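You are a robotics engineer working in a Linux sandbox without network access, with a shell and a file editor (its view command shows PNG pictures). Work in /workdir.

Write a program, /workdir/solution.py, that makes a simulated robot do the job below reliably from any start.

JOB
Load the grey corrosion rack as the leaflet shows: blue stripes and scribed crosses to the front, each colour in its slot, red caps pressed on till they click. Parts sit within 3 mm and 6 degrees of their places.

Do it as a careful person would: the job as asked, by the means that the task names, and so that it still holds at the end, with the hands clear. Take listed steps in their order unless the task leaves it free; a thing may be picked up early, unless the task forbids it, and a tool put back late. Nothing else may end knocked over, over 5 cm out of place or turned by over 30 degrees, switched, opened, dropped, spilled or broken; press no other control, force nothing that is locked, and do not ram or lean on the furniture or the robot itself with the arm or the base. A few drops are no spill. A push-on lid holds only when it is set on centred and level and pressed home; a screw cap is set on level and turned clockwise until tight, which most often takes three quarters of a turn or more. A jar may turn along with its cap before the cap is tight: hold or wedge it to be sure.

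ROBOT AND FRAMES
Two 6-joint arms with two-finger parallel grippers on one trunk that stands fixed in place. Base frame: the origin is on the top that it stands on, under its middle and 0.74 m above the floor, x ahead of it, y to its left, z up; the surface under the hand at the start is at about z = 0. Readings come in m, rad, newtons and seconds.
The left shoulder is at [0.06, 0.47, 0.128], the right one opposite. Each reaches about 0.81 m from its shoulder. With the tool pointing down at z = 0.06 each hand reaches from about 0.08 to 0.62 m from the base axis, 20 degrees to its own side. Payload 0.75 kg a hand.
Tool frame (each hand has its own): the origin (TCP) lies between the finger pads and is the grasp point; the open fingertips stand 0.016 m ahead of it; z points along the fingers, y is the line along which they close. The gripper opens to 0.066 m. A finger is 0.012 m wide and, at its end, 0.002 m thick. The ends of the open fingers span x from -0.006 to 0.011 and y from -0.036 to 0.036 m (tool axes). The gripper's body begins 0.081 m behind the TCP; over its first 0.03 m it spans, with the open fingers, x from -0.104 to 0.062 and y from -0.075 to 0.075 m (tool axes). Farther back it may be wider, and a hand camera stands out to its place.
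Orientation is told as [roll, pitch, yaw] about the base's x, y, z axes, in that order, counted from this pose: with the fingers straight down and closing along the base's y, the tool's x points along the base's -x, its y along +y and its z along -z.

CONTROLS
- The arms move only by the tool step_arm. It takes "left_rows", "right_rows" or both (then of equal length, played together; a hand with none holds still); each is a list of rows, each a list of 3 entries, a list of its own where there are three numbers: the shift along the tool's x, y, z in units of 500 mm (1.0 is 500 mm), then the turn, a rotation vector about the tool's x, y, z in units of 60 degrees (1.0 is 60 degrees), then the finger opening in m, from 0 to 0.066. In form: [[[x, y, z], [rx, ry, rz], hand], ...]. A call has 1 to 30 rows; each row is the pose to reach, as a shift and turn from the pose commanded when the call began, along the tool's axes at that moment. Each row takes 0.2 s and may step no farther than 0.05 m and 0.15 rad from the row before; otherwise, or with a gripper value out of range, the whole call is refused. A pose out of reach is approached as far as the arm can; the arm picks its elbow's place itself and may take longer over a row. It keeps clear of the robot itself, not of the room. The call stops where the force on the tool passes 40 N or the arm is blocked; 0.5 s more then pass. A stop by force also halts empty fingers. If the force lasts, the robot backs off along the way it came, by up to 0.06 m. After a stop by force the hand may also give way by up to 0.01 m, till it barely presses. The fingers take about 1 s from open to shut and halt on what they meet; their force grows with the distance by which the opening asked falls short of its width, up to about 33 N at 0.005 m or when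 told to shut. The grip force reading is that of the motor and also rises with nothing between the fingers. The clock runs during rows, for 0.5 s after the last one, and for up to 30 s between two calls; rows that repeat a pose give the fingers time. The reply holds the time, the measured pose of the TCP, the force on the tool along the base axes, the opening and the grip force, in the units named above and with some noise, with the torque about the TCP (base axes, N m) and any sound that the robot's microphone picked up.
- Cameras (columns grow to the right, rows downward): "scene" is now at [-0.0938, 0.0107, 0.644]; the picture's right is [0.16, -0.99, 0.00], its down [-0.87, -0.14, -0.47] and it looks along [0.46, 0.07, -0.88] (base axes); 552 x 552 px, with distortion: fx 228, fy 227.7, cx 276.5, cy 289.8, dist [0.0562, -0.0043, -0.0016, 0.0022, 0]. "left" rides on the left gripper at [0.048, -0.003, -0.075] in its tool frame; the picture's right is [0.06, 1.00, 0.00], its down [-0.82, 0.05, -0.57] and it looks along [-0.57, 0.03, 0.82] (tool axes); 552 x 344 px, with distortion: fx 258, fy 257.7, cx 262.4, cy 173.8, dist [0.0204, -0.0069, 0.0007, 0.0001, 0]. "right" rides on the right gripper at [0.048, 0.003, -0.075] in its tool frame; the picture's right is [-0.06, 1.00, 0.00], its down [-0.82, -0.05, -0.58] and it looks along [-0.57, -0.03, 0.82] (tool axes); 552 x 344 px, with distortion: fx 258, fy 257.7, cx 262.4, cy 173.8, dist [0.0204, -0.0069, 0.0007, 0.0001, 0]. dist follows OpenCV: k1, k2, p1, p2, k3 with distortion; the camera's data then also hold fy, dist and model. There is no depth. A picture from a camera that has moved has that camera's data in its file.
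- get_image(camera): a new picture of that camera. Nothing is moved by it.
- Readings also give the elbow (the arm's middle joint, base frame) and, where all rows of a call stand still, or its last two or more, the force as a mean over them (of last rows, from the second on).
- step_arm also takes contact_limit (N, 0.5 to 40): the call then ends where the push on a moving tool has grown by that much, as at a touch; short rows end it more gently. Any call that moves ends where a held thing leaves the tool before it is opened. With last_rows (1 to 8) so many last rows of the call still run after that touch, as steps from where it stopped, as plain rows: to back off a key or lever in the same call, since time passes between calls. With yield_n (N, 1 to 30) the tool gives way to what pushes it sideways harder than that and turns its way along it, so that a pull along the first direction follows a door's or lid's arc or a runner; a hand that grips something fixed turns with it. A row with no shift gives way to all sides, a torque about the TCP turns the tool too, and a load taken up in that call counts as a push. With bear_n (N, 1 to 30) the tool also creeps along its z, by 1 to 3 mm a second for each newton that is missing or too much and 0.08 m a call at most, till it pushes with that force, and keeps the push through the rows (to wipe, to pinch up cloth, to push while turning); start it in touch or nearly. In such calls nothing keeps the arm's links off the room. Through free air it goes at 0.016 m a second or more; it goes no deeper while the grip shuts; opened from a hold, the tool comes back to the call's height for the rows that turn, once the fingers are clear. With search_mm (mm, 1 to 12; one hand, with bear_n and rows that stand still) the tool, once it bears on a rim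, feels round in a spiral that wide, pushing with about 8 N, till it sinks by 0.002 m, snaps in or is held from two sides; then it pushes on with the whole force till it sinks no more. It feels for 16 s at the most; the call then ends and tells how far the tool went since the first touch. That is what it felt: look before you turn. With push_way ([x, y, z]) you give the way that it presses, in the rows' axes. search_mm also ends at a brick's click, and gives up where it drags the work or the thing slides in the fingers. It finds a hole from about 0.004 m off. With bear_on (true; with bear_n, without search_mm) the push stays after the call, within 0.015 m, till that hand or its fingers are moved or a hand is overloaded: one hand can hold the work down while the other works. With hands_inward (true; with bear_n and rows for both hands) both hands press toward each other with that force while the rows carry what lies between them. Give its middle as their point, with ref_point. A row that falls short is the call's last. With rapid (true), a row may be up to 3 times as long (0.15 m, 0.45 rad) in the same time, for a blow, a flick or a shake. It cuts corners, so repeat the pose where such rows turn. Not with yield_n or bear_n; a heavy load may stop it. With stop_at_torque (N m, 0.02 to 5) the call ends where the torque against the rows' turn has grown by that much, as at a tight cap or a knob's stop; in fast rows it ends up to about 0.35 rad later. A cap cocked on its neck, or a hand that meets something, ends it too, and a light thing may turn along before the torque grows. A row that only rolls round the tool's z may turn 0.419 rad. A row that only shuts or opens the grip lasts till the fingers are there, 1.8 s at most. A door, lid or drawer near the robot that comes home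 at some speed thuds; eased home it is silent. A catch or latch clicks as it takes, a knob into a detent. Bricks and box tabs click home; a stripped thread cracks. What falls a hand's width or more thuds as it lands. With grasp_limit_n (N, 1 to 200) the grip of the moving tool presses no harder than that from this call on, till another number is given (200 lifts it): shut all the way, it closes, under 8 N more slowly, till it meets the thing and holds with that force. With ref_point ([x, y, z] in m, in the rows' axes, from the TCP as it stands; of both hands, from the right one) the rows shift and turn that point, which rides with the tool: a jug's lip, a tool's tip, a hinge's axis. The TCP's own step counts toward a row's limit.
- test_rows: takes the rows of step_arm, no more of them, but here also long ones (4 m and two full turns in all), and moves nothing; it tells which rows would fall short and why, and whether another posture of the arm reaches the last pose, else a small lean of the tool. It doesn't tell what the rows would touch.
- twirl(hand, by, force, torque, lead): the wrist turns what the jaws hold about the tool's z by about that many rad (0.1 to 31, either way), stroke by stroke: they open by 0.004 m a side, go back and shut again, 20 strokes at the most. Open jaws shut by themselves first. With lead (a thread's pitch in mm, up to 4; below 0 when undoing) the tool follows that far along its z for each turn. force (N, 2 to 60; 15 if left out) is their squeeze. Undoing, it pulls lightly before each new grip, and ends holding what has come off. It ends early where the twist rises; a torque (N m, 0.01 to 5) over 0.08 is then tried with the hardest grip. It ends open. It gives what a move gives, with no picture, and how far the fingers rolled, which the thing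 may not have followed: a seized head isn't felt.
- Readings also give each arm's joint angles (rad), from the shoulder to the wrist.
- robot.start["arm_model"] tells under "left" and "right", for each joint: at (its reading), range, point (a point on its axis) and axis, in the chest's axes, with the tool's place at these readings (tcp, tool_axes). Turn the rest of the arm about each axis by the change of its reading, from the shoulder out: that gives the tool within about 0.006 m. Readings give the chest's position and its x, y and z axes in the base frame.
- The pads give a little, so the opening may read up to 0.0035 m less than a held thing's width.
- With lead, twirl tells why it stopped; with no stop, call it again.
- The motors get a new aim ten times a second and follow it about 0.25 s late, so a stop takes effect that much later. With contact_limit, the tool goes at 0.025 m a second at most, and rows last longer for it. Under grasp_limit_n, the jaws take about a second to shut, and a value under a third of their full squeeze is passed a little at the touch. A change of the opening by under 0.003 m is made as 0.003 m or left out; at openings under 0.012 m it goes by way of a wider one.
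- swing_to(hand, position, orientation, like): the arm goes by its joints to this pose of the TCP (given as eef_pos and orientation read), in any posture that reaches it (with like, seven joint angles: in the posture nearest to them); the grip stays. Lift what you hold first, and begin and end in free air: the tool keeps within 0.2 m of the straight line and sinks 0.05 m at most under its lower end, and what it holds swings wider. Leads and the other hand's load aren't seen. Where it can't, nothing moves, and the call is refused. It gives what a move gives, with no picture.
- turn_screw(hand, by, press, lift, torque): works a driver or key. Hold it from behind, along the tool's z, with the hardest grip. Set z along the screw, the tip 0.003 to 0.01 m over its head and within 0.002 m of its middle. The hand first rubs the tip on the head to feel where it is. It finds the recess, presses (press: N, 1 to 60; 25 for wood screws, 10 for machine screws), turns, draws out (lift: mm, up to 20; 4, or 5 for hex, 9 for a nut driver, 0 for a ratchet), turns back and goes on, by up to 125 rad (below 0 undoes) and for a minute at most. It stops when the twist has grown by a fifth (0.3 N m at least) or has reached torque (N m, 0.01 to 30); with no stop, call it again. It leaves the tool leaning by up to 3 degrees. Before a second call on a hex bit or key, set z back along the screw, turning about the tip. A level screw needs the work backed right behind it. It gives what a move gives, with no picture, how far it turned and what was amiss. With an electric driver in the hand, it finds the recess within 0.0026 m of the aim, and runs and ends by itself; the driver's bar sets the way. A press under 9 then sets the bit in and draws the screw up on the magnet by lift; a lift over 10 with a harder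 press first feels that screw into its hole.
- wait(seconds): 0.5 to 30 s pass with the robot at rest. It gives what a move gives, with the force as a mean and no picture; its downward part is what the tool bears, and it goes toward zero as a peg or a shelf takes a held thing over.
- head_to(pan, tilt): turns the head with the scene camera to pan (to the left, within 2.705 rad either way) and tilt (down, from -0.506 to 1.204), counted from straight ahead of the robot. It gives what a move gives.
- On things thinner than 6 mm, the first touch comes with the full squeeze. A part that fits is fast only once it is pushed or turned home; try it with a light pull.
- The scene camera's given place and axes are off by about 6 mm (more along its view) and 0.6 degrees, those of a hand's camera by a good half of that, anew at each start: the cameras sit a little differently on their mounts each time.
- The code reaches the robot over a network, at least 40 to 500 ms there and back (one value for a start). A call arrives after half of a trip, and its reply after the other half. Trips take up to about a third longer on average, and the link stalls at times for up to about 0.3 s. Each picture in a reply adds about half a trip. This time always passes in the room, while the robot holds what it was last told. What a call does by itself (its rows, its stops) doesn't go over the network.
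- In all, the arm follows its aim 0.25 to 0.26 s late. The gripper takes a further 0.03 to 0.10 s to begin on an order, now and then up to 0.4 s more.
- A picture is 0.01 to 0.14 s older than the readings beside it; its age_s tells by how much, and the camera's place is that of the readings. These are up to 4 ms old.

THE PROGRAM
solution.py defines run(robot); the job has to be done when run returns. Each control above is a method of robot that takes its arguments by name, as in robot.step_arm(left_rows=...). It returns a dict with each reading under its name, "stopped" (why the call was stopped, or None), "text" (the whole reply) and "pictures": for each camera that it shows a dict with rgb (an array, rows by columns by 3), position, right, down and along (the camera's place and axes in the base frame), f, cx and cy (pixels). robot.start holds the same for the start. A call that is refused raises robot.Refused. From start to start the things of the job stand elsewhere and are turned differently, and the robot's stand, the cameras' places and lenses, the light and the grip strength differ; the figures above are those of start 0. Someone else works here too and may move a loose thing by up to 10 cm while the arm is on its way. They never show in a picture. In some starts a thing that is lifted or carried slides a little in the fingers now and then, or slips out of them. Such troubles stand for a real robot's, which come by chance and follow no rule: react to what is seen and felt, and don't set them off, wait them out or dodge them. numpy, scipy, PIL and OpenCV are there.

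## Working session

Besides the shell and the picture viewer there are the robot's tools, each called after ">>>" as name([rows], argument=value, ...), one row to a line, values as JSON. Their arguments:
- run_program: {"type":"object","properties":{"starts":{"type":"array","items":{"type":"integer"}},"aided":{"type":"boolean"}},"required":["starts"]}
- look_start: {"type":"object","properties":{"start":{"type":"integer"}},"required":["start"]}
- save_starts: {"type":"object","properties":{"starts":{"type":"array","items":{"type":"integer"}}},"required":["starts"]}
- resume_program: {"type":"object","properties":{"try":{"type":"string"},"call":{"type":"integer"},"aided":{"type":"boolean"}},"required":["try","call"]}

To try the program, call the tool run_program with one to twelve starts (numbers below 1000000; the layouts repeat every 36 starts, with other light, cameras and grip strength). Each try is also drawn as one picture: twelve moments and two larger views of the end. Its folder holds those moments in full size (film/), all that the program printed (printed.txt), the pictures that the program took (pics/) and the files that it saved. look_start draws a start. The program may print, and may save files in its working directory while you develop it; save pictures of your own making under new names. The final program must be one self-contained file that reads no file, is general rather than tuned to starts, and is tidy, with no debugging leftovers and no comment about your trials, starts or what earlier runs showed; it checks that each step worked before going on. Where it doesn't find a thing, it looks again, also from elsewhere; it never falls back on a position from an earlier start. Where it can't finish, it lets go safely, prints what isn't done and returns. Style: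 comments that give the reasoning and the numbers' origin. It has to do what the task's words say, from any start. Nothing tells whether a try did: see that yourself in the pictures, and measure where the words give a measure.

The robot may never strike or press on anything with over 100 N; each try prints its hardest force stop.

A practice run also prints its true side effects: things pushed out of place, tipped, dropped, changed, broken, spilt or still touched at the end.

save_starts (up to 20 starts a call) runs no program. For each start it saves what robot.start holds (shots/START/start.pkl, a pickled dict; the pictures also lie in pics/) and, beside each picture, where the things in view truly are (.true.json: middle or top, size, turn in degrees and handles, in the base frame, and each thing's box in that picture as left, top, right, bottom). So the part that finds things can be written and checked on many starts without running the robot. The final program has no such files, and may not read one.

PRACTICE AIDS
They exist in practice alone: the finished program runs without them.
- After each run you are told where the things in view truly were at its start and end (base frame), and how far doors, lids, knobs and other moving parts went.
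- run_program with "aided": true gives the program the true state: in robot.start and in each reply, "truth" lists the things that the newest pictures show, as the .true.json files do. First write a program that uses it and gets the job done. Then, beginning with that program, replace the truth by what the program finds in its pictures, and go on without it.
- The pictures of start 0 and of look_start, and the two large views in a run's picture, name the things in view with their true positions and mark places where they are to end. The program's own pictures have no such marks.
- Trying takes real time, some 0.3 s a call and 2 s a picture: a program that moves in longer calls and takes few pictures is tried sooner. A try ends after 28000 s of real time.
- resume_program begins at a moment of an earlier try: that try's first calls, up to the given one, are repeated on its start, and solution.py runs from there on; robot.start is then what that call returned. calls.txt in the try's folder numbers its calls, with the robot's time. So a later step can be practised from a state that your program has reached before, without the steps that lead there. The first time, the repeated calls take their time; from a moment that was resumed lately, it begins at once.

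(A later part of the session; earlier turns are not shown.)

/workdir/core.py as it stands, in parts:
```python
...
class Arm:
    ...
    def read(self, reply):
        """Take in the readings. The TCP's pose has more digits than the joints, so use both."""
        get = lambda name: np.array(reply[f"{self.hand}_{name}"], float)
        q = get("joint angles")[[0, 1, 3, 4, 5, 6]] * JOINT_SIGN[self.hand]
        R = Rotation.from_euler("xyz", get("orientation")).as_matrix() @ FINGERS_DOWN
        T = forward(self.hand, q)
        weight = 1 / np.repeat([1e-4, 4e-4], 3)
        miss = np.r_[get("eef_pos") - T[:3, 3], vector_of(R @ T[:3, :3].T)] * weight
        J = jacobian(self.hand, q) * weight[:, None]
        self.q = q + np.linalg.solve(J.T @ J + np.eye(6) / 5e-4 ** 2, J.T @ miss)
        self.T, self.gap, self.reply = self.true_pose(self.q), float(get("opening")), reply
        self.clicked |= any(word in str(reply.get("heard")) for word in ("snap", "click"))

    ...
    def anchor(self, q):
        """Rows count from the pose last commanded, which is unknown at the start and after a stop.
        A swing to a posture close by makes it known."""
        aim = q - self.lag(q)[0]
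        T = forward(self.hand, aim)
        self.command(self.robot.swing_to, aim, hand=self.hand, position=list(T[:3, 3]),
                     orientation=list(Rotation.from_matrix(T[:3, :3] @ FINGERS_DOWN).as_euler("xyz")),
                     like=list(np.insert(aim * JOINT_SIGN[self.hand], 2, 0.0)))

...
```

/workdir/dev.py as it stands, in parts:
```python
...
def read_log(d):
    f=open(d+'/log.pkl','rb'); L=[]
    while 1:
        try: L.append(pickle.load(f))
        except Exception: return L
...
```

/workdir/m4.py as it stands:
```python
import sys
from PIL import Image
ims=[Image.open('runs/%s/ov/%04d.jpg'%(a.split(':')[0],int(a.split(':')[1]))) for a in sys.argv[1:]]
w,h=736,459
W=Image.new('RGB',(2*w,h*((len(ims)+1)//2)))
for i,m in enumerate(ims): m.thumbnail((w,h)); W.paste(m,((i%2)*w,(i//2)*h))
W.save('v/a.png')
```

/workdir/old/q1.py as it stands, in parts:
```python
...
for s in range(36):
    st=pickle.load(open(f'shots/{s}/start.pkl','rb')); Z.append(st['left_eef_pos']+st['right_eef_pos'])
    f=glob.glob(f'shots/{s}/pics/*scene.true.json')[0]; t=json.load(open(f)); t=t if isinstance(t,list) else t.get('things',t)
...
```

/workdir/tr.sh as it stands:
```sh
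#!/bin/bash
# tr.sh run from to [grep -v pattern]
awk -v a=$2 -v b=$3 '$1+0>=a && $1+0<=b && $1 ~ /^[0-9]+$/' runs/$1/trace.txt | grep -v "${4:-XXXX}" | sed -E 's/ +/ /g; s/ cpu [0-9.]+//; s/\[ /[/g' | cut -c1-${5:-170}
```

```bash
cd /workdir && ./tr.sh 047_start80 715 800 ' line \| fingers \| fit ' 150 | head -50; ls runs/047_start80/ov | awk '$1>="0494" && $1<="0504" || $1>="0722" && $1<="0745"' | tr '\n' ' '; python m4.py 047_start80:499 047_start80:502 047_start80:726 047_start80:737
```

```text
 716 1326 measure_held -> False
 722 1334 sits red panel 0.76 askew False cross [nan, 2.32]
 722 1334 verify red panel -> None
 722 1334 choose 
 722 1334 MOVE left black panel [338. 394. 31.] -> [282. 184. 29.] cost 0.7 (g0.7 pick 0.1 put 0.0) slant 20 cam high open 28 depth 15 q [-0.5 0. 2.1 
 726 1341 look_again black panel -> False
 726 1341 PRINT Trying again, as the black panel is not where it was.
 726 1341 RECOVER
 730 1352 recognise black panel 0.53 [811. 330.5 1. ] [-0. 1. -0.]
 740 1369 recognise black panel 0.66 [409.9 262.5 24. ] [0.4 -0.9 -0. ]
 740 1369 recognise black panel 0.85 [358.1 238.2 24. ] [1. 0. -0.]
 740 1369 recognise black panel 0.46 [387.8 159.9 24. ] [0.6 -0.8 -0. ]
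 740 1369 recognise black panel 0.50 [420.7 249.8 24. ] [0. -1. 0.]
 740 1369 recognise black panel 0.54 [404.8 242.5 24. ] [-1. 0. 0.]
 740 1369 recognise black panel 1.17 [349.1 77.6 24. ] [-0. 1. 0.]
 740 1369 recognise black panel 0.71 [443.5 179.3 24. ] [-0.3 1. -0. ]
 740 1369 make_out black panel 0.00 [306.3 427.8 1. ] [-0.48, 0.88, -0.0]
 740 1369 look_round black panel -> 0.00
 740 1369 look_round black panel -> 0.00
 743 1385 recognise black panel 0.60 [326.6 237.4 24. ] [1. 0. -0.]
 743 1385 recognise black panel 0.95 [349. 202.4 24. ] [0. -1. 0.]
 743 1385 recognise black panel 0.63 [431.3 264.3 24. ] [0.1 -1. 0. ]
 743 1385 recognise black panel 0.86 [452.1 92.9 24. ] [-0.3 0.9 -0. ]
 743 1385 recognise black panel 1.18 [441.8 -71.4 24. ] [-0.1 1. 0. ]
 752 1403 recognise black panel 0.34 [353.8 214.6 24. ] [-0.6 -0.8 -0. ]
 752 1403 recognise black panel 0.50 [454.7 153.6 24. ] [-0.3 0.9 0. ]
 752 1403 recognise black panel 0.47 [378.2 87. 24. ] [0.7 0.7 -0. ]
 752 1403 recognise black panel 1.00 [348.6 201.9 24. ] [-0. -1. 0.]
 752 1403 recognise black panel 0.31 [290.4 275.9 24. ] [1. -0. 0.]
 752 1403 recognise black panel 0.60 [436.4 231.3 24. ] [-1. 0. -0.]
 752 1403 recognise black panel 0.57 [342.7 230.2 24. ] [-0. -1. -0.]
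 752 1403 make_out black panel 0.49 [348.5 163.4 25.4] [-0.0, -1.0, 0.0]
 752 1403 look_round black panel -> 0.49
 761 1430 recognise black panel 0.85 [348.7 78.3 24. ] [0. 1. 0.]
 761 1430 recognise black panel 0.61 [433.8 173.6 24. ] [0. 1. -0.]
 761 1430 recognise black panel 1.38 [487.2 -593.5 1. ] [1. -0.1 0. ]
 761 1430 recognise black panel 0.99 [349.7 226.6 24. ] [-0. -1. -0.]
 761 1430 recognise black panel 0.04 [302.2 22.3 24. ] [-0.7 0.7 -0. ]
 761 1430 recognise black panel 0.42 [326.5 192.3 24. ] [-0. -1. -0.]
 761 1430 recognise black panel 0.26 [390.7 247.7 24. ] [0. -1. -0.]
 761 1430 recognise black panel 0.27 [394.7 243.5 24. ] [-0.1 -1. -0. ]
 761 1430 make_out black panel 0.56 [349. 187.4 25.2] [-0.0, -1.0, -0.02]
 761 1430 look_round black panel -> 0.56
 770 1457 recognise black panel 0.41 [326.3 154.6 24. ] [0. 1. 0.]
 770 1457 recognise black panel 0.49 [443.1 228.1 24. ] [-1. -0.1 0. ]
 770 1457 recognise black panel 0.59 [379. 174.8 24. ] [0.6 -0.8 0. ]
 770 1457 recognise black panel 0.44 [460.6 221.7 24. ] [-1. -0. 0.]
 770 1457 recognise black panel 0.49 [433.8 112. 24. ] [0. -1. -0.]
 770 1457 recognise black panel 0.37 [353.5 132.7 24. ] [1. -0.2 -0. ]
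 770 1457 recognise black panel 0.52 [379.3 149.1 24. ] [0.2 1. -0. ]
0496.jpg 0499.jpg 0502.jpg 0722.jpg 0726.jpg 0730.jpg 0734.jpg 0737.jpg 0740.jpg 0743.jpg 
```

View /workdir/v/a.png

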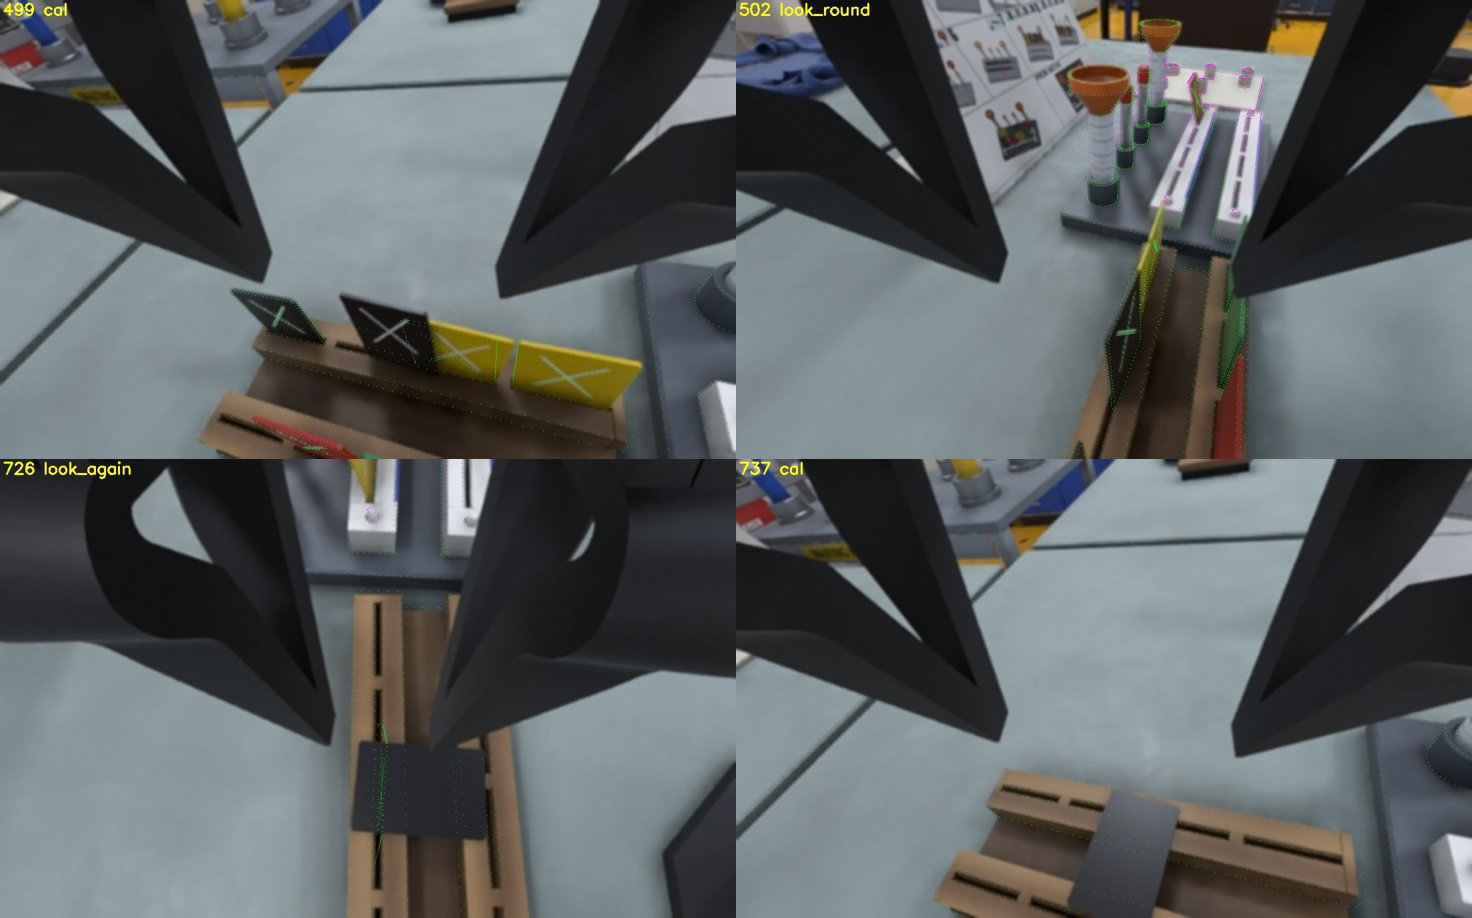

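```bash
cd /workdir && cat mo.py; cat src/p3_things.py | sed -n 150,399p
```

```text
"""Benchmark of make_out on the first look after each drop. mo.py build | mo.py [filter...] [-v]"""
from rp import *
import re,multiprocessing as mp
def build(run):
    d=f'runs/{run}'; O=load_core(d+'/core_used.py'); O.print=lambda *a:None; out=[]
    tr=open(d+'/trace.txt').read().split('\n'); cks=sorted(int(f[-8:-4]) for f in glob.glob(d+'/ck*.pkl')); L=read_log(d)
    last=0; rec=None; seen=set()
    for l in tr:
        if 'RECOVER' in l: rec=int(l.split()[0]); seen=set()
        m=re.search(r'^\s*(\d+)\s+\d+\s+make_out (.*?) (\d\.\d\d) \[(.*?)\]',l)
        if m:
            n=int(m[1]); name=m[2]
            if name not in seen and rec and n-rec<30 and len(seen)==0:
                calls=[]
                for k in range(n,rec,-1):
                    if L[k][0]=='get_image':
                        if L[k][1]['camera']=='scene' or len(calls)==3: break
                        calls.insert(0,k)
                out.append((run,rec,calls,name,float(m[3]),np.array(m[4].split(),float)))
            seen.add(name)
    return out
def case(c):
    run,rec,calls,name,s0,p0=c; d=f'runs/{run}'; r=Replay(d,0); L=r.L
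    j,a=load(C,f'{d}/ck{rec:04d}.pkl',r); V=[]
    for arm in j.arms:
        if arm.held and str(arm.held)==name: j.drop(arm.held); arm.held=None
    t=next((t for t in j.lost if str(t)==name),None)
    if t is None: return None
    j.drop(t)
    for call in calls:
        r.n=call-1; rep=[e[2] for e in L[:call] if isinstance(e[2],dict) and 'left_eef_pos' in e[2]][-1]
        for arm in j.arms: arm.read(rep)
        V.append(j.picture(next(a for a in j.arms if a.hand==L[call][1]['camera'])))
    r.L=None; return j,V,t,np.r_[t.last_seen[:2],min(t.last_seen[2],.05)]
def get(i):
    f=f'/tmp/mo/{i}.pkl'; return load(C,f)
def one(i):
    c=CASES[i]
    if not os.path.exists(f'/tmp/mo/{i}.pkl'): return '',[]
    j,V,t,spot=get(i); t0=time.time(); s=j.make_out(V,t,spot); p=t.middle*1e3
    txt=f'{i:2d} {c[0][2:].replace("_start","/"):5s} {c[3]:12s} {c[4]:.2f}->{s:.2f} {str(p.round()):20s} {t.T[:3,2].round(2).tolist()} x{t.T[:3,0].round(1).tolist() if t.kind is C.PANEL else ""} {"seat" if t.seat else ""} {"askew" if t.askew else ""} moved {np.linalg.norm(p-c[5]):.0f} {time.time()-t0:.0f}s'
    h=70 if t.kind is not C.BAR else 140
    return txt,[cv2.resize(zoom(v,j.things,t.middle if s else spot,h,3 if h<100 else 2,only=[t],lab=f'{i}'),(270,270),interpolation=cv2.INTER_AREA) for v in V]+[np.zeros((270,270,3),np.uint8)]*(3-len(V))
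if sys.argv[1:2]==['build']:
    os.makedirs('/tmp/mo',exist_ok=True); CASES=pickle.load(open('v/mo.pkl','rb')) if os.path.exists('v/mo.pkl') else []
    new=[c for run in sys.argv[2:] for c in build(run)]; sys.modules['core']=C
    for c in new:
        x=case(c)
        if x:
            for v in x[1]: v.layers={}
            save(C,x,f'/tmp/mo/{len(CASES)}.pkl',x[0].robot); CASES.append(c)
    pickle.dump(CASES,open('v/mo.pkl','wb')); print(len(CASES))
else:
    CASES=pickle.load(open('v/mo.pkl','rb'))
    if __name__=='__main__':
        a=[x for x in sys.argv[1:] if x!='-v']; I=[i for i,c in enumerate(CASES) if str(i) in a or any(x in c[3] for x in a) or not a]
        with mp.Pool(2) as p: R=p.map(one,I,1)
        print('\n'.join(r[0] for r in R))
        if '-v' in sys.argv: mont([im for r in R for im in r[1]],'v/a.png',6,1)
def tray_shape():
    shape = Shape(5).box(-114, 114, -99, 99, 0, TRAY_TOP, edges=False)
    shape.rectangle(-114, 114, -99, 99, TRAY_TOP)
    for x, y in TRAY_TUBES:
        shape.socket(x, y, TRAY_TOP, 24.6, 18, 14)
    for x, y in TRAY_RODS:
        shape.socket(x, y, TRAY_TOP, 27.4, 11.5, 8.2)
    for x, y in TRAY_FUNNELS:
        shape.socket(x, y, TRAY_TOP, 35, 10, 5.2)
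    return shape


def stand_shape():
    shape = Shape(6).box(-50, 50, -124, 124, 0, 8)
    for x in STAND_ROWS:
        shape.box(x - 15.5, x + 15.5, -124, 124, 8, 30)
        for y in SLOT_Y:
            shape.rectangle(x - 2.5, x + 2.5, y - 26, y + 26, 30)
    return shape


def bar_shape():
    """The stripe wraps 1.4 mm over the top's front edge, where white and blue meet."""
    shape = Shape(4).box(-16, 16, -138, 138, 0, 22, edges=False)
    shape.rectangle(-16, 16, -138, 138, 0).rectangle(-14.6, 16, -138, 138, 22)
    for x, y in product((-16, 16), (-138, 138)):
        shape.line((x, y, 0), (x, y, 22))
    for y, z in product((PEG_Y, -PEG_Y), (0, 22)):
        shape.ring(0, y, z, 4.5)
    for y in SLOT_Y:
        shape.rectangle(-0.6, 5.0, y - 26, y + 26, 22)
    return shape


def panel_shape():
    """The cross on the front is 28 mm wide and 38 mm high; each of its lines has two edges."""
    shape = Shape().box(-1, 1, -25, 25, 0, 75)
    for way, edge in product((1, -1), (1.3, -1.3)):
        shape.line((-1, edge - 14 * way, 27.3), (-1, edge + 14 * way, 65.7))
    return shape


def rod_shape():
    shape = Shape().cone(0, 0, 0, 5, 1.2, 6).cone(0, 0, 1.2, 6, 81).cone(0, 0, 81, 4, 94)
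    return shape.ring(0, 0, 0.6, 5.6).ring(0, 0, 80.5, 6).ring(0, 0, 81, 4).ring(0, 0, 93.6, 3.7)


def cap_shape():
    """A groove runs round it below the dome."""
    shape = Shape(1).cone(0, 0, 0, 7.4, 16.5).cone(0, 0, 16.5, 7.4, 20, 4.8)
    return shape.ring(0, 0, 0, 7.4).ring(0, 0, 0, 4.6).ring(0, 0, 14.3, 7.4).ring(0, 0, 20, 4.8)


def tube_shape():
    shape = Shape().cone(0, 0, 0, 11, 1.2, 12).cone(0, 0, 1.2, 12, 100)
    return shape.ring(0, 0, 0.6, 11.6).ring(0, 0, 100, 12).ring(0, 0, 100, 9.6)


def funnel_shape():
    shape = Shape().cone(0, 0, 0, 4, 30).cone(0, 0, 30, 4, 62, 27).cone(0, 0, 62, 27, 72)
    return shape.ring(0, 0, 0, 4).ring(0, 0, 62, 27).ring(0, 0, 72, 27).ring(0, 0, 72, 25)


def leaflet_shape():
    return Shape(10).box(0, 8, -208, 208, 0, 315, edges=False).line((0, -208, 0), (0, 208, 0)) \
        .line((0, -208, 0), (0, -208, 315)).line((0, 208, 0), (0, 208, 315)) \
        .line((0, -208, 315), (0, 208, 315))


STANDING = np.eye(4)
NOWHERE = at(x=9.0)         # a thing that has gone astray is kept here, out of every way and view


def lying(tilt, height):
    """Resting pose of a thing that has fallen over towards +x; its foot is at that height."""
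    return pose(rot_y(tilt * DEG), (0, 0, height * MM))


def rolled(roll):
    """Pose of a bar that is rolled about its length, with its lowest edge on the top below."""
    T = pose(rot_y(roll * DEG)) @ at(*-BAR.shape.middle)
    return shifted(T, -UP * apply(T, BAR.shape.corners)[:, 2].min())


class Kind:
    def __init__(self, name, shape, colour, rests=(STANDING,), turned=False, swivel=180):
        self.name, self.shape, self.colour = name, shape.finish(), colour
        self.rests = rests          # the poses in which it can rest on a flat top
        self.skin = shape.surface(max(shape.radius / 14, 7 * MM))
        self.turned = turned        # the same all round its z axis
        self.swivel = swivel        # how far it may be turned from facing the robot, degrees



RACK = Kind("rack", rack_shape(), "grey", swivel=45)
TRAY = Kind("tray", tray_shape(), "cream", swivel=80)
STAND = Kind("stand", stand_shape(), "wood or panel", swivel=80)
LEAFLET = Kind("leaflet", leaflet_shape(), "white", [lying(30, 7)], swivel=45)
BAR = Kind("bar", bar_shape(), "white")
ROD = Kind("rod", rod_shape(), None, [STANDING, lying(90, 6)], turned=True)
CAP = Kind("cap", cap_shape(), "red", [STANDING, lying(90, 7.4)], turned=True)
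TUBE = Kind("tube", tube_shape(), None, [STANDING, lying(90, 12)], turned=True)
FUNNEL = Kind("funnel", funnel_shape(), "orange", [STANDING, lying(69.6, 3.75)], turned=True)
PANEL = Kind("panel", panel_shape(), "panel", [lying(90, 1), lying(-90, 1)])
VIVID = (CAP, FUNNEL, PANEL)        # kinds that have to show their colour to count as seen


class Thing:
    """A thing rests on the table, or moves with its carrier: another thing, or an arm."""

    def __init__(self, kind, T, carrier=None, colour=None):
        self.kind, self.shape, self.colour = kind, kind.shape, colour or kind.colour
        self.carrier, self.local = carrier, T
        self.seat = None
        self.doubt = 0.0            # how far its place may be off
        self.askew = False          # in its seat, but not home
        self.clicked = False
        self.last_seen = None       # where it was before it went astray
        self.haunts = {}            # the seats that it has been in or on its way to, and its pose there
        self.failures = []          # arm, grasp and seat of each move of it that went wrong
        self.shoved = []            # the steps by which it has been shoved

    @property
    def T(self):
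        return self.local if self.carrier is None else self.carrier.T @ self.local

    @T.setter
    def T(self, T):
        self.local = T if self.carrier is None else inv(self.carrier.T) @ T

    @property
    def middle(self):
        return apply(self.T, self.shape.middle)

    @property
    def astray(self):
        return self.middle[0] > NOWHERE[0, 3] / 2

    def put(self, T, carrier=None, seat=None):
        self.carrier, self.seat, self.askew = carrier, seat, False
        self.T = T
        if seat:
            self.haunts[seat] = self.local

    def off_home(self, T):
        """Is T too far from the thing's pose in its seat? The job allows 3 mm and 6 degrees; the
        thing cannot truly lie deeper than its seat lets it. Nor can a funnel that is down in its
        tube be off centre, though so high above the rack the pictures may put it 3 mm aside."""
        shift = inv(self.T)[:3, :3] @ (apply(T, self.shape.middle) - self.middle)
        turn = angle(T[:3, 2], self.T[:3, 2]) if self.kind.turned else np.linalg.norm(difference(self.T, T)[3:])
        return exceeds(np.r_[shift[:2] * (0.6 if self.kind is FUNNEL else 1), max(shift[2], 0), turn], 2.9, 5.7)

    def __str__(self):
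        return f"{self.colour} panel" if self.kind is PANEL else self.kind.name


# A pose of a thing relative to its carrier, how deep it is stuck in there, and a cost for using it.
Place = namedtuple("Place", "local depth cost", defaults=[0.0])


class Seat:
    """Where a thing of some kind belongs. It is let go at one of the entries and ends at `home`."""

    def __init__(self, kind, carrier, local, depth, colour=None, entries=None):
        self.kind, self.carrier, self.colour = kind, carrier, colour or kind.colour
        self.home = Place(local, depth * MM)
        self.entries = entries or [self.home]

    def pose(self, local=None):
        base = STANDING if self.carrier is None else self.carrier.T
        return base @ (self.home.local if local is None else local)


def socket(kind, carrier, xy, floor, rim):
    return Seat(kind, carrier, at(xy[0] * MM, xy[1] * MM, floor * MM), rim - floor)


def cap_seat(rod):
    """The cap slides 12 mm down the rod's tip freely; the last millimetre is the click."""
    return Seat(CAP, rod, at(z=81 * MM), 13, entries=[Place(at(z=82 * MM), 12 * MM)])


def funnel_seat(tube):
    """The cone is as wide as the tube's bore 38.4 mm above the end of the spout. It is let go a
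    little higher, as it would wedge if it were pressed in."""
    return Seat(FUNNEL, tube, at(z=61.6 * MM), 38.4, entries=[Place(at(z=62.2 * MM), 37.8 * MM)])


def slot(bar, y, colour):
    """A panel rests 17 mm deep in its slot and leans back by 21 degrees. One that leans less goes
    in only part of the way and slides home when it is let go; this gives the hand more room."""
    def leaning(lean, depth):
        return pose(rot_y(lean * DEG), (2.2 * MM, y * MM, 22 * MM)) @ at(z=-depth * MM)
    entries = [Place(leaning(lean, depth), depth * MM, cost)
               for lean, depth, cost in ((17, 15, 0), (9, 9, 0.7), (4.5, 6.7, 1.5), (0, 5.2, 2.8))]
    return Seat(PANEL, bar, leaning(21.3, 16.9), 16.9, colour, entries)


# The robot's own parts, measured by looking at one hand with the other's camera.
# Cross-sections of a finger in the tool frame: z, x from, x to, inner and outer face (from the pad).
FINGER = np.array([(16, -1.5, 8.5, 0, 2), (0, -7, 13, 0, 8.5), (-20, -16, 16.5, 2.5, 20),
                   (-42, -26, 27, 4, 25), (-55, -25, 24, 4, 25), (-72, -18, 18, 4, 25)])
PAD_MIDDLE_X, FINGERTIP_Z = 3.5 * MM, 16 * MM


def finger_shape(side):
    shape, levels = Shape(), [16, 13, 9, 4, -2, -8, -14, -21, -28, -35, -56, -72]
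    for high, low in zip(levels, levels[1:]):
        x0, x1, y0, y1 = (np.interp((high + low) / 2, FINGER[::-1, 0], c) for c in FINGER[::-1, 1:].T)
        shape.box(x0, x1, *sorted((side * y0, side * y1)), low, high, edges=False)
    return shape


def hand_shape():
    shape = Shape().cone(0, 0, -235, 40, -130)                  # wrist
    for box in ((-18, 18, -75, 75, -95, -72),                   # rail
                (-35, 20, -30, 30, -130, -95),                  # motor
                (-104, -35, -22, 22, -137, -97),                # unused camera on its bracket
                (20, 62, -22, 22, -92, -72)):                   # the hand's camera
        shape.box(*box, edges=False)
    return shape


def mount_shape():
    """The arms' bases, with the room that the robot keeps round their plates, and the head's pole."""
    shape = Shape().cone(40, 0, 0, 60, 100).box(-150, 50, -30, 30, 100, 350, edges=False)
    for y in (470, -470):
        shape.cone(60, y, 0, 114, 25).cone(60, y, 25, 75, 165)
    return shape


FINGERS = {side: Kind("finger", finger_shape(side), "black") for side in (1, -1)}
HAND = Kind("hand", hand_shape(), "black")
FOREARM_LINK = Kind("forearm", Shape().cone(0, 0, -30, 35, 300), "black")
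UPPER_LINK = Kind("upper arm", Shape().cone(30, 0, 0, 55, 300), "black")
MOUNTS = Kind("mounts", mount_shape(), "black")


def arm_parts(arm, q, gap):
    """The kind and pose of each part of the arm, from the fingers back."""
    T = arm.true_pose(q)
    points, turn = chain(arm.hand, q)[1], rot_z(q[0])
    return [(FINGERS[side], T @ at(y=side * gap / 2)) for side in FINGERS] + [
        (HAND, T), (FOREARM_LINK, pose(turn @ rot_y(q[1] + q[2]), points[2])),
        (UPPER_LINK, pose(turn @ rot_y(q[1]), points[0]))]


def body(arm, q=None):
    """The arm as a list of things, to stand in the other arm's way or view."""
    return [Thing(kind, T) for kind, T in arm_parts(arm, arm.q if q is None else q, arm.gap)]
```

```bash
cd /workdir && grep -n "out of its reach\|refused" runs/047_start77/trace.txt | head -5 | cut -c1-200; grep -n "Refused\|refus" runs/047_start77/calls.txt | head -3; n=$(grep "out of its reach" runs/047_start77/trace.txt | head -1 | awk '{print $1}'); ./tr.sh 047_start77 $((n-12)) $((n+6)) 'recognise' 220 | head -30; sed -n "$((n-3)),$((n+4))p" runs/047_start77/calls.txt | cut -c1-400
```

```text
2162:1632 3431    shove green panel -> a move of the left arm was refused: it found no way there; nothing moved cpu 0.2
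2163:1632 3431 PRINT Trying again, as a move of the left arm was refused: it found no way there; nothing moved.
2177:1646 3519    shove green panel -> the right arm was stopped: a row was out of its reach cpu 0.4
2178:1646 3519 PRINT Trying again, as the right arm was stopped: a row was out of its reach.
2181:1647 3519 PRINT Trying again, as a move of the left arm was refused: it found no way there; nothing moved.
1636 3466 line [0. -0.5 -0.3] 3mrad gap 0.0 ~
1637 3468 line [0.2 -1.2 0. ] 1mrad gap 0.0 
1640 3477 line [-1.1 -0.9 1.8] 2mrad gap 0.0 ~
1640 3477 shove green panel -> None
1642 3481 fingers 66 -> 66.0
1644 3482 fit green panel 1v 0.59 [-2.3 -2.1 0. -0. -0. -0.1]
1644 3482 inspect green panel -> True
1644 3482 choose 
1645 3514 fingers 0 -> 0.0
1646 3519 shove green panel -> the right arm was stopped: a row was out of its reach
1646 3519 PRINT Trying again, as the right arm was stopped: a row was out of its reach.
1646 3519 RECOVER
1647 3519 REFUSED swing_to it found no way there; nothing moved
1647 3519 PRINT Trying again, as a move of the left arm was refused: it found no way there; nothing moved.
1647 3519 RECOVER
1648 3519 REFUSED swing_to it found no way there; nothing moved
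1648 3519 PRINT Trying again, as a move of the left arm was refused: it found no way there; nothing moved.
1648 3519 RECOVER
1649 3519 REFUSED swing_to it found no way there; nothing moved
1649 3519 PRINT Trying again, as a move of the left arm was refused: it found no way there; nothing moved.
1649 3519 RECOVER
1650 3519 REFUSED swing_to it found no way there; nothing moved
1650 3519 PRINT Trying again, as a move of the left arm was refused: it found no way there; nothing moved.
1650 3519 RECOVER
1651 3519 REFUSED swing_to it found no way there; nothing moved
1651 3519 PRINT Trying again, as a move of the left arm was refused: it found no way there; nothing moved.
1651 3519 RECOVER
1652 3519 REFUSED swing_to it found no way there; nothing moved
1652 3519 PRINT Trying again, as a move of the left arm was refused: it found no way there; nothing moved.
1652 3519 RECOVER
1643 3482.4 s get_image
1644 3514.2 s step_arm
1645 3519.3 s step_arm
```

```bash
cd /workdir && cat src/p9_job.py
```

```text
from p8_job import *


# ----------------------------------------------------------------------------------------------
# The job
# ----------------------------------------------------------------------------------------------

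# The leaflet's steps 7 and 8, from the left as the robot sees it.
ROWS = {"rear": ("yellow", "green", "black", "red"), "front": ("black", "red", "yellow", "green")}
ATTEMPTS = 20           # moves and recoveries for one seat before it is given up


class Job(Fitter):
    def __init__(self, robot):
        super().__init__(robot)
        self.seats, self.attempts = {}, Counter()

    def carries(self, thing):
        return any(other.carrier is thing for other in self.things)

    def done(self, seat):
        thing = self.occupant(seat)
        return (bool(thing) and thing.colour == seat.colour and not thing.askew
                and (thing.clicked or thing.kind is not CAP))

    def steps(self):
        """The leaflet's steps with their seats, as far as these are there yet. A step begins at the
        seat farthest from the parts, so that the nearer ones can serve as relays."""
        def kept(carrier, name, make):
            return self.seats.setdefault((carrier, name), make)

        def far_first(seats, supply):
            return sorted(seats, key=lambda seat: -np.linalg.norm(seat.pose()[:2, 3] - supply.middle[:2]))

        def on(seats, make):
            return [kept(thing, "top", make(thing)) for thing in map(self.occupant, seats) if thing]

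        rack = self.rack
        rods = far_first(kept(rack, "rods", [socket(ROD, rack, xy, RACK_TOP, 48.7) for xy in ROD_SEATS]), self.tray)
        tubes = far_first(kept(rack, "tubes", [socket(TUBE, rack, xy, RACK_TOP, 50.8) for xy in TUBE_SEATS]), self.tray)
        bars = kept(rack, "bars", [socket(BAR, rack, (x, 0), RACK_TOP, 51.8) for x in (REAR_BAR_X, FRONT_BAR_X)])
        steps = {"rods": rods, "caps": on(rods, cap_seat), "tubes": tubes,
                 "funnels": on(tubes, funnel_seat), "bars": bars}
        for (row, colours), bar in zip(ROWS.items(), map(self.occupant, bars)):
            slots = kept(bar, row, [slot(bar, *place) for place in zip(SLOT_Y, colours)]) if bar else []
            steps[f"panels of the {row} row"] = far_first(slots, self.stand)
        return steps

    def all_seats(self):
        return [seat for step in self.steps().values() for seat in step]

    # ---- deciding ----------------------------------------------------------------------------

    def spots(self, thing):
        """Free places on the rack and the table where the thing can rest, the nearest first."""
        kind, room = thing.kind, Room([t for t in self.obstacles() if t is not thing], -1.0)
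        # A rod stands too unsteadily, and a panel is hard to take up again once it lies flat.
        rests = [] if kind is PANEL and thing.seat else kind.rests[kind is ROD:]
        found, clear = [], 0.014
        if overturned(thing):
            # Stood on an edge, a bar falls onto its base or top if it leans by under 54 degrees,
            # and else onto a side. The hand clears the table at up to 57 degrees.
            rolls = (123, -123) if thing.T[2, 2] < -0.7 else [-40 * np.sign(thing.T[2, 0])]
            rests, clear = [rolled(roll) for roll in rolls], 0.03
        for x, y in product(np.arange(0.16, 0.55, 0.04), np.arange(-0.4, 0.41, 0.04)):
            carrier, level = support(self.things, np.array([x, y, 0]))
            for rest, yaw in product(rests, range(0, 360, 45)):
                if yaw == 0 or not kind.turned or rest[2, 2] < 0.9:
                    T = at(x, y, level, yaw * DEG) @ at(*-apply(rest, kind.shape.middle)[:2]) @ rest
                    if room.gap(apply(T, kind.skin) + UP * 0.02 * bool(carrier), clear + MM) > clear and (
                            not carrier or support(self.things, T[:3, 3] + (T[:3, 3] - (x, y, 0)))[0] is carrier):
                        cost = np.hypot(*(self.rack.middle - (x, y, 0))[:2]) + 0.3 * np.hypot(*(thing.middle - (x, y, 0))[:2])
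                        found.append((cost + 0.1 * (rest[2, 2] < 0.9), Seat(kind, carrier, inv(carrier.T) @ T if carrier else T, 0)))
        # Mixing the order a little gives a wide choice of places and turns among the first ones.
        costs = [cost for cost, _ in found] + np.random.default_rng(len(thing.failures)).uniform(0, 0.25, len(found))
        return [found[k][1] for k in np.argsort(costs)[:200]]

    def relays(self, thing, later=(), loose=True):
        """Places where the thing can wait for another grasp or the other hand."""
        yield from (seat for seat in (*later, *self.sources) if seat.kind is thing.kind and not self.occupant(seat))
        yield from self.spots(thing) if loose else []

    def choose(self, seat, earlier, later):
        """The next move towards filling the seat."""
        free = [t for t in self.all(seat.kind) if t.seat not in earlier and not self.carries(t)]
        if seat.kind in (CAP, FUNNEL):
            # Pulled off again, a cap or a funnel takes its rod or tube along.
            free, later = [t for t in free if t.seat not in later], []
        free = [t for t in free if t.colour in (seat.colour, "panel")]
        free = [t for t in free if t.seat is seat] or [t for t in free if not t.astray] or free
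        for thing in [self.rack] + [self.stand] * (seat.kind in (BAR, PANEL)) + free:
            if thing.doubt > 2 * MM and not isinstance(thing.carrier, Arm) and not self.inspect(thing):
                self.lose(thing)
                raise Trouble(f"the {thing} is not where it was")
        free = [t for t in free if t.colour == seat.colour]
        held = [arm.held for arm in self.arms if arm.held]
        options = [Moves(self.arms, thing, self.obstacles()) for thing in held or free if thing in free]
        best, limit = None, HARDEST
        for moves in options:
            undoing = DETOUR * (moves.thing.seat in later and self.done(moves.thing.seat))
            plan = moves.plan(seat, limit - undoing)
            if plan:
                best, limit = plan, plan.cost + undoing
        limit = limit if best else 2 * HARDEST
        for moves in options if limit > EASY else ():
            patience = 30       # how many more places are tried once one has been found to work
            for relay in self.relays(moves.thing, later, limit > AWKWARD) if moves.can_take() else ():
                first = moves.plan(relay, limit - DETOUR)
                second = first and moves.plan(seat, limit - DETOUR - first.cost, relay)
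                if second:
                    best, limit = first, first.cost + second.cost + DETOUR
                patience -= bool(best)
                if limit < EASY + DETOUR and best.seat is not seat or not patience:
                    break
        if held:
            return best or self.plan_aside(held[0], later)
        return best or self.plan_clearing(free)

    def plan_aside(self, thing, later=(), away_from=None):
        """A move that gets the thing out of the hand, or out of the way of another; or None."""
        moves, relays = Moves(self.arms, thing, self.obstacles()), list(self.relays(thing, later))
        if away_from:
            relays = [relay for relay in relays if relay.carrier is not self.rack
                      and np.linalg.norm(relay.pose()[:2, 3] - away_from.middle[:2]) > 0.11]
        plans = (moves.plan(relay, limit) for limit in (EASY, AWKWARD, HARDEST) for relay in relays)
        return next(filter(None, plans), None) if moves.can_take() else None

    def plan_clearing(self, things):
        """A move that takes away a part which keeps the hands from one of these things; or None."""
        loose = [t for t in self.things if t.kind in GRIPS and (not t.seat or t.seat in self.sources)]
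        for thing in things:
            for other in sorted(loose, key=lambda t: np.linalg.norm(t.middle - thing.middle)):
                if other is not thing and np.linalg.norm(other.middle - thing.middle) < other.shape.radius + 0.12:
                    rest = [t for t in self.obstacles() if t is not other]
                    plan = Moves(self.arms, thing, rest).can_take() and self.plan_aside(other, away_from=thing)
                    if plan:
                        return plan
        return None

    # ---- doing -------------------------------------------------------------------------------

    def advance(self, seat, earlier, later):
        thing = self.occupant(seat)
        if thing and thing.kind is CAP and not thing.askew:
            return self.press(thing)
        if thing and thing.colour != seat.colour and not any(arm.held for arm in self.arms):
            plan = self.plan_aside(thing)
        else:
            plan = self.choose(seat, earlier, later)
        if not plan:
            full = [arm for arm in self.arms if arm.held]
            return self.set_down(full[0]) if full else self.loosen(seat)
        leaning = thing is plan.thing and plan.seat is seat and thing.kind is FUNNEL and thing.T[2, 2] > 0.9
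        try:
            self.straighten(plan) if leaning else self.carry_out(plan)
        except Trouble:
            plan.thing.failures.append((plan.arm, plan.grasp.local, plan.seat))
            raise

    def loosen(self, seat):
        """No hand can bring any part to this seat, so right a loose one or push it to a better place."""
        loose = [t for t in self.all(seat.kind) if t.colour == seat.colour and not t.seat and not t.astray]
        for thing in loose:
            plan = overturned(thing) and self.plan_aside(thing)
            if plan:
                return self.carry_out(plan)
            # Short shoves come first, and those in a direction that has not been tried yet.
            options = [(cost + 30 * np.linalg.norm(step) + 2 * sum(angle(step, s) < 0.3 for s in thing.shoved), arm, q, step)
                       for cost, arm, q, step in shoves(self.arms, thing, self.obstacles())]
            if options:
                return self.shove(thing, *min(options, key=lambda option: option[0])[1:])
        # It may have been made out wrongly.
        for thing in self.all(seat.kind):
            if thing.colour == seat.colour and (thing in loose or thing.askew):
                self.drop(thing)
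        raise Trouble(f"no hand can bring a {seat.kind.name} to its seat")

    def recover(self):
        """After a mishap: take stock of the hands, and find whatever has gone astray."""
        stopped = self.anchor_arms()
        for arm in self.arms:
            if arm.held:
                arm.fingers(arm.grasp.opening if arm.stops >= CAUGHT else 0.0)
                if arm.stops >= CAUGHT or arm.gap < arm.grasp.grip.width * MM / 4:
                    self.drop(arm.held)
                    arm.held, arm.load = None, 0.0
        if self.lost or stopped:
            self.relocate()

    def review(self):
        """Look over the rack from both sides, in case something was knocked after it went in."""
        corners = apply(self.rack.T, np.array(list(product((-0.08, 0.08), (-0.12, 0.12), [0.09]))))
        self.park()
        for arm in self.arms:
            self.face(arm, corners, (0.3, 0.36), 45, [yaw_of(self.rack.T) - 0.5 * SIDE[arm.hand]])
        views = self.views(self.arms)
        self.tie(views, self.rack)
        # A part that carries others is hidden by them, but is in its place if they are.
        for thing in map(self.occupant, filter(self.done, self.all_seats())):
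            if not self.carries(thing):
                self.verify(thing, views)

    def load(self):
        """Work at the first seat that is not done yet, till none is left and a last look agrees."""
        mishap = False
        while True:
            seats = self.all_seats()
            pending = [seat for seat in seats if not self.done(seat) and self.attempts[seat] < ATTEMPTS]
            seat = pending[0] if pending else None
            self.attempts[seat] += 1
            if self.attempts[seat] > ATTEMPTS:
                raise Trouble("the last look over the rack did not succeed")
            try:
                if mishap or self.lost:
                    self.recover()
                    mishap = False
                elif seat:
                    k = seats.index(seat)
                    self.advance(seat, seats[:k], [s for s in seats[k + 1:] if s.kind is seat.kind])
                else:
                    return self.review()
            except Trouble as trouble:
                print(f"Trying again, as {trouble}.")
                mishap = True

    def begin(self):
        """Survey the bench; if that fails, once more with the head held otherwise."""
        for tilt in (1.0, 1.1, 0.9):
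            try:
                return self.survey(tilt)
            except Trouble as trouble:
                print(f"Looking again, as {trouble}.")
        raise Trouble("the bench could not be surveyed")

    def set_down(self, arm):
        """Lower the held thing onto the nearest free spot of the table: just as it hangs, or else
        with the fingers straight down."""
        thing, room, here = arm.held, self.room(arm), arm.T[:3, 3]
        steps = sorted(product(np.arange(-0.3, 0.31, 0.05), repeat=2), key=np.linalg.norm)
        for tool, (x, y) in product((arm.T, tool_pose(here, heading(here - shoulder(arm.hand)))), steps):
            lowest = min(apply(tool @ thing.local, thing.shape.corners)[:, 2].min(), here[2] - 0.02)
            T = shifted(tool, (x, y, 1 * MM - lowest))
            for q in arm.solutions(shifted(T, UP * (SLIDE[thing.kind] + 5 * MM))):
                if on_table(T[:3, 3]) and room.free(arm, q) and route(arm, q, room):
                    self.travel(arm, q)
                    arm.line(T, 5 * MM)
                    return self.let_go(arm, Seat(thing.kind, None, thing.T, 0), Place(thing.T, 0.0))
        raise Trouble(f"there is no free spot for the {thing}")

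    def leave(self):
        """Put down whatever is still held, and take the hands away."""
        for arm in self.arms:
            for attempt in range(3):
                try:
                    self.anchor_arms()
                    if arm.held:
                        plan = attempt == 0 and self.plan_aside(arm.held)
                        self.carry_out(plan) if plan else self.set_down(arm)
                    self.park(arm)
                    break
                except Trouble as trouble:
                    print(f"While leaving, {trouble}.")

    def report(self):
        if not self.things or not self.sources:
            return print("Not done: the whole job.")
        undone = [name for name, seats in self.steps().items() if len(seats) < 2 or not all(map(self.done, seats))]
        print("Not done: " + ", ".join(undone) + "." if undone else "The rack is loaded.")


def run(robot):
    job = Job(robot)
    try:
        job.begin()
        job.load()
    except Trouble as trouble:
        print(f"Giving up, as {trouble}.")
    job.leave()
    job.report()
```

```bash
cd /workdir && ./tr.sh 047_start77 1600 1646 'recognise' 220 | head -50; cat > t3.py <<'E'
from dev import *
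import numpy as np
np.set_printoptions(precision=3,suppress=True,linewidth=200)
L=read_log('runs/047_start77')
for n in (1630,1631,1632,1633,1634,1644,1645,1646,1647):
    name,args,rep=L[n][:3]
    a={k:(np.round(v,3).tolist() if k in('position','orientation','like') else (len(v) if isinstance(v,list) else v)) for k,v in args.items()}
    print(n,name,a)
    if isinstance(rep,dict): print('   ',rep.get('stopped'), rep['text'][:260].replace('\n',' | ')); print('   L',rep.get('left_joint angles'),rep.get('left_eef_pos'),'R',rep.get('right_joint angles'),rep.get('right_eef_pos'))
    else: print('   ',rep)
E
python t3.py
```

```text
1603 3291 fit green panel 1v 0.75 [-0.1 1.1 0. -0. -0. 0. ]
1603 3291 inspect green panel -> True
1603 3291 choose 
1604 3322 fingers 0 -> 0.0
1606 3325 line [0.1 -0.2 1.3] 3mrad gap 0.0 ~
1607 3326 line [0.2 -1.7 0.6] 3mrad gap 0.0 
1608 3328 line [-0.3 -0.4 0.2] 1mrad gap 0.0 
1611 3337 line [0.6 -1. 2.5] 3mrad gap 0.0 ~
1611 3337 shove green panel -> None
1614 3340 fit green panel 1v 0.77 [-0.1 1.2 0. -0. -0. 0. ]
1614 3340 inspect green panel -> True
1614 3340 choose 
1615 3371 fingers 0 -> 0.0
1617 3373 line [-1.8 0.7 0.8] 4mrad gap 0.0 ~
1618 3375 line [-0.7 0.4 0.3] 4mrad gap 0.0 
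1621 3384 line [-0.6 -0.6 2.6] 2mrad gap 0.0 ~
1621 3384 shove green panel -> None
1624 3387 fit green panel 1v 0.80 [-0.2 0.4 0.1 0. -0. 0.5]
1624 3387 inspect green panel -> True
1624 3387 choose 
1625 3418 fingers 0 -> 0.0
1627 3420 line [-1.5 0.3 -0.2] 2mrad gap 0.0 ~
1628 3422 line [-0.7 1.6 -0.6] 6mrad gap 0.0 
1629 3424 line [1.6 -2. 3. ] 10mrad gap 0.0 
1630 3425 line [0.1 0. -0.1] 5mrad gap 0.0 
1632 3431 REFUSED swing_to it found no way there; nothing moved
1632 3431 shove green panel -> a move of the left arm was refused: it found no way there; nothing moved
1632 3431 PRINT Trying again, as a move of the left arm was refused: it found no way there; nothing moved.
1632 3431 RECOVER
1632 3431 choose 
1633 3462 fingers 0 -> 0.0
1636 3466 line [0. -0.5 -0.3] 3mrad gap 0.0 ~
1637 3468 line [0.2 -1.2 0. ] 1mrad gap 0.0 
1640 3477 line [-1.1 -0.9 1.8] 2mrad gap 0.0 ~
1640 3477 shove green panel -> None
1642 3481 fingers 66 -> 66.0
1644 3482 fit green panel 1v 0.59 [-2.3 -2.1 0. -0. -0. -0.1]
1644 3482 inspect green panel -> True
1644 3482 choose 
1645 3514 fingers 0 -> 0.0
1646 3519 shove green panel -> the right arm was stopped: a row was out of its reach
1646 3519 PRINT Trying again, as the right arm was stopped: a row was out of its reach.
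1646 3519 RECOVER
1630 step_arm {'left_rows': 4}
    None clock: 3425.0 | left_eef_pos: [0.1909, -0.0104, 0.0224] | left_orientation: [0.002, 0.016, -1.297] | left_ft_force: [-0.6, 2.4, -1.7] | left_wrist_torque: [-0.19, 0.0, 0.0] | left_opening: 0.0 | left_grip_force: 23.3 | left_joint angles: [1.306, 0.625, 0.0, 1.335, -0.002, 1
   L [1.306, 0.625, 0.0, 1.335, -0.002, 1.197, 0.009] [0.1909, -0.0104, 0.0224] R [1.637, -0.117, 0.0, 2.257, -0.826, 0.724, 0.36] [0.1335, -0.1098, 0.115]
1631 step_arm {'left_rows': 28, 'bear_n': 6, 'push_way': 3}
    None clock: 3431.1 | left_eef_pos: [0.2073, -0.0528, 0.0159] | left_orientation: [0.002, -0.009, -1.3] | left_ft_force: [-4.8, 13.7, 8.2] | left_wrist_torque: [-0.13, -0.03, 0.04] | left_opening: 0.0 | left_grip_force: 22.8 | left_joint angles: [1.297, 0.78, 0.0, 1.073, -0.002, 
   L [1.297, 0.78, 0.0, 1.073, -0.002, 1.279, -0.005] [0.2073, -0.0528, 0.0159] R [1.637, -0.115, 0.0, 2.257, -0.826, 0.724, 0.36] [0.1335, -0.1098, 0.1149]
1632 swing_to {'hand': 'left', 'position': [0.208, -0.058, 0.032], 'orientation': [0.001, -0.042, -1.299], 'like': [1.298, 0.756, 0.0, 1.063, -0.001, 1.281, -0.001]}
    it found no way there; nothing moved
1633 step_arm {'left_rows': 2, 'grasp_limit_n': 200}
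    None clock: 3462.2 | left_eef_pos: [0.2095, -0.0545, 0.0159] | left_orientation: [0.002, -0.014, -1.298] | left_ft_force: [-2.0, 2.1, 8.0] | left_mean force: [-1.5, 2.45, 8.82] | left_wrist_torque: [0.08, 0.04, -0.01] | left_opening: 0.0 | left_grip_force: 23.2 | left_joint angles
   L [1.293, 0.787, 0.0, 1.061, -0.002, 1.281, -0.007] [0.2095, -0.0545, 0.0159] R [1.637, -0.115, 0.0, 2.257, -0.827, 0.724, 0.36] [0.1336, -0.1098, 0.1147]
1634 step_arm {'left_rows': 7}
    None clock: 3464.3 | left_eef_pos: [0.1888, 0.0057, 0.0592] | left_orientation: [0.003, 0.017, -1.281] | left_ft_force: [0.4, -2.5, 3.9] | left_wrist_torque: [0.27, 0.0, -0.01] | left_opening: 0.0 | left_grip_force: 23.2 | left_joint angles: [1.3, 0.527, 0.0, 1.379, -0.002, 1.25
   L [1.3, 0.527, 0.0, 1.379, -0.002, 1.255, 0.019] [0.1888, 0.0057, 0.0592] R [1.637, -0.115, 0.0, 2.257, -0.827, 0.724, 0.36] [0.1339, -0.1099, 0.1146]
1644 get_image {'camera': 'left'}
    None taken
   L None None R None None
1645 step_arm {'right_rows': 2, 'grasp_limit_n': 200}
    None clock: 3514.2 | left_eef_pos: [0.1865, 0.0711, 0.1052] | left_orientation: [-0.002, -0.227, -1.244] | left_ft_force: [-0.1, 0.0, -0.1] | left_mean force: [0.17, 0.11, 0.27] | left_wrist_torque: [-0.01, 0.03, -0.04] | left_opening: 0.066 | left_grip_force: 0.1 | left_joint ang
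   L [1.265, 0.129, 0.0, 1.845, -0.003, 0.941, 0.021] [0.1865, 0.0711, 0.1052] R [1.637, -0.115, 0.0, 2.257, -0.82, 0.726, 0.356] [0.1335, -0.1104, 0.114]
1646 step_arm {'right_rows': 26}
    None clock: 3519.3 | left_eef_pos: [0.1955, 0.0848, 0.0946] | left_orientation: [-0.004, -0.18, -1.185] | left_ft_force: [-0.5, 15.3, -11.0] | left_wrist_torque: [-1.27, 0.24, 0.25] | left_opening: 0.066 | left_grip_force: 0.1 | left_joint angles: [1.236, 0.14, 0.0, 1.866, -0.00
   L [1.236, 0.14, 0.0, 1.866, -0.007, 0.958, 0.052] [0.1955, 0.0848, 0.0946] R [1.267, 0.62, 0.0, 0.62, -0.03, 2.046, 0.016] [0.2079, -0.0154, 0.2375]
1647 swing_to {'hand': 'left', 'position': [0.187, 0.068, 0.115], 'orientation': [-0.004, -0.253, -1.242], 'like': [1.266, 0.111, 0.0, 1.837, -0.002, 0.94, 0.024]}
    it found no way there; nothing moved
```

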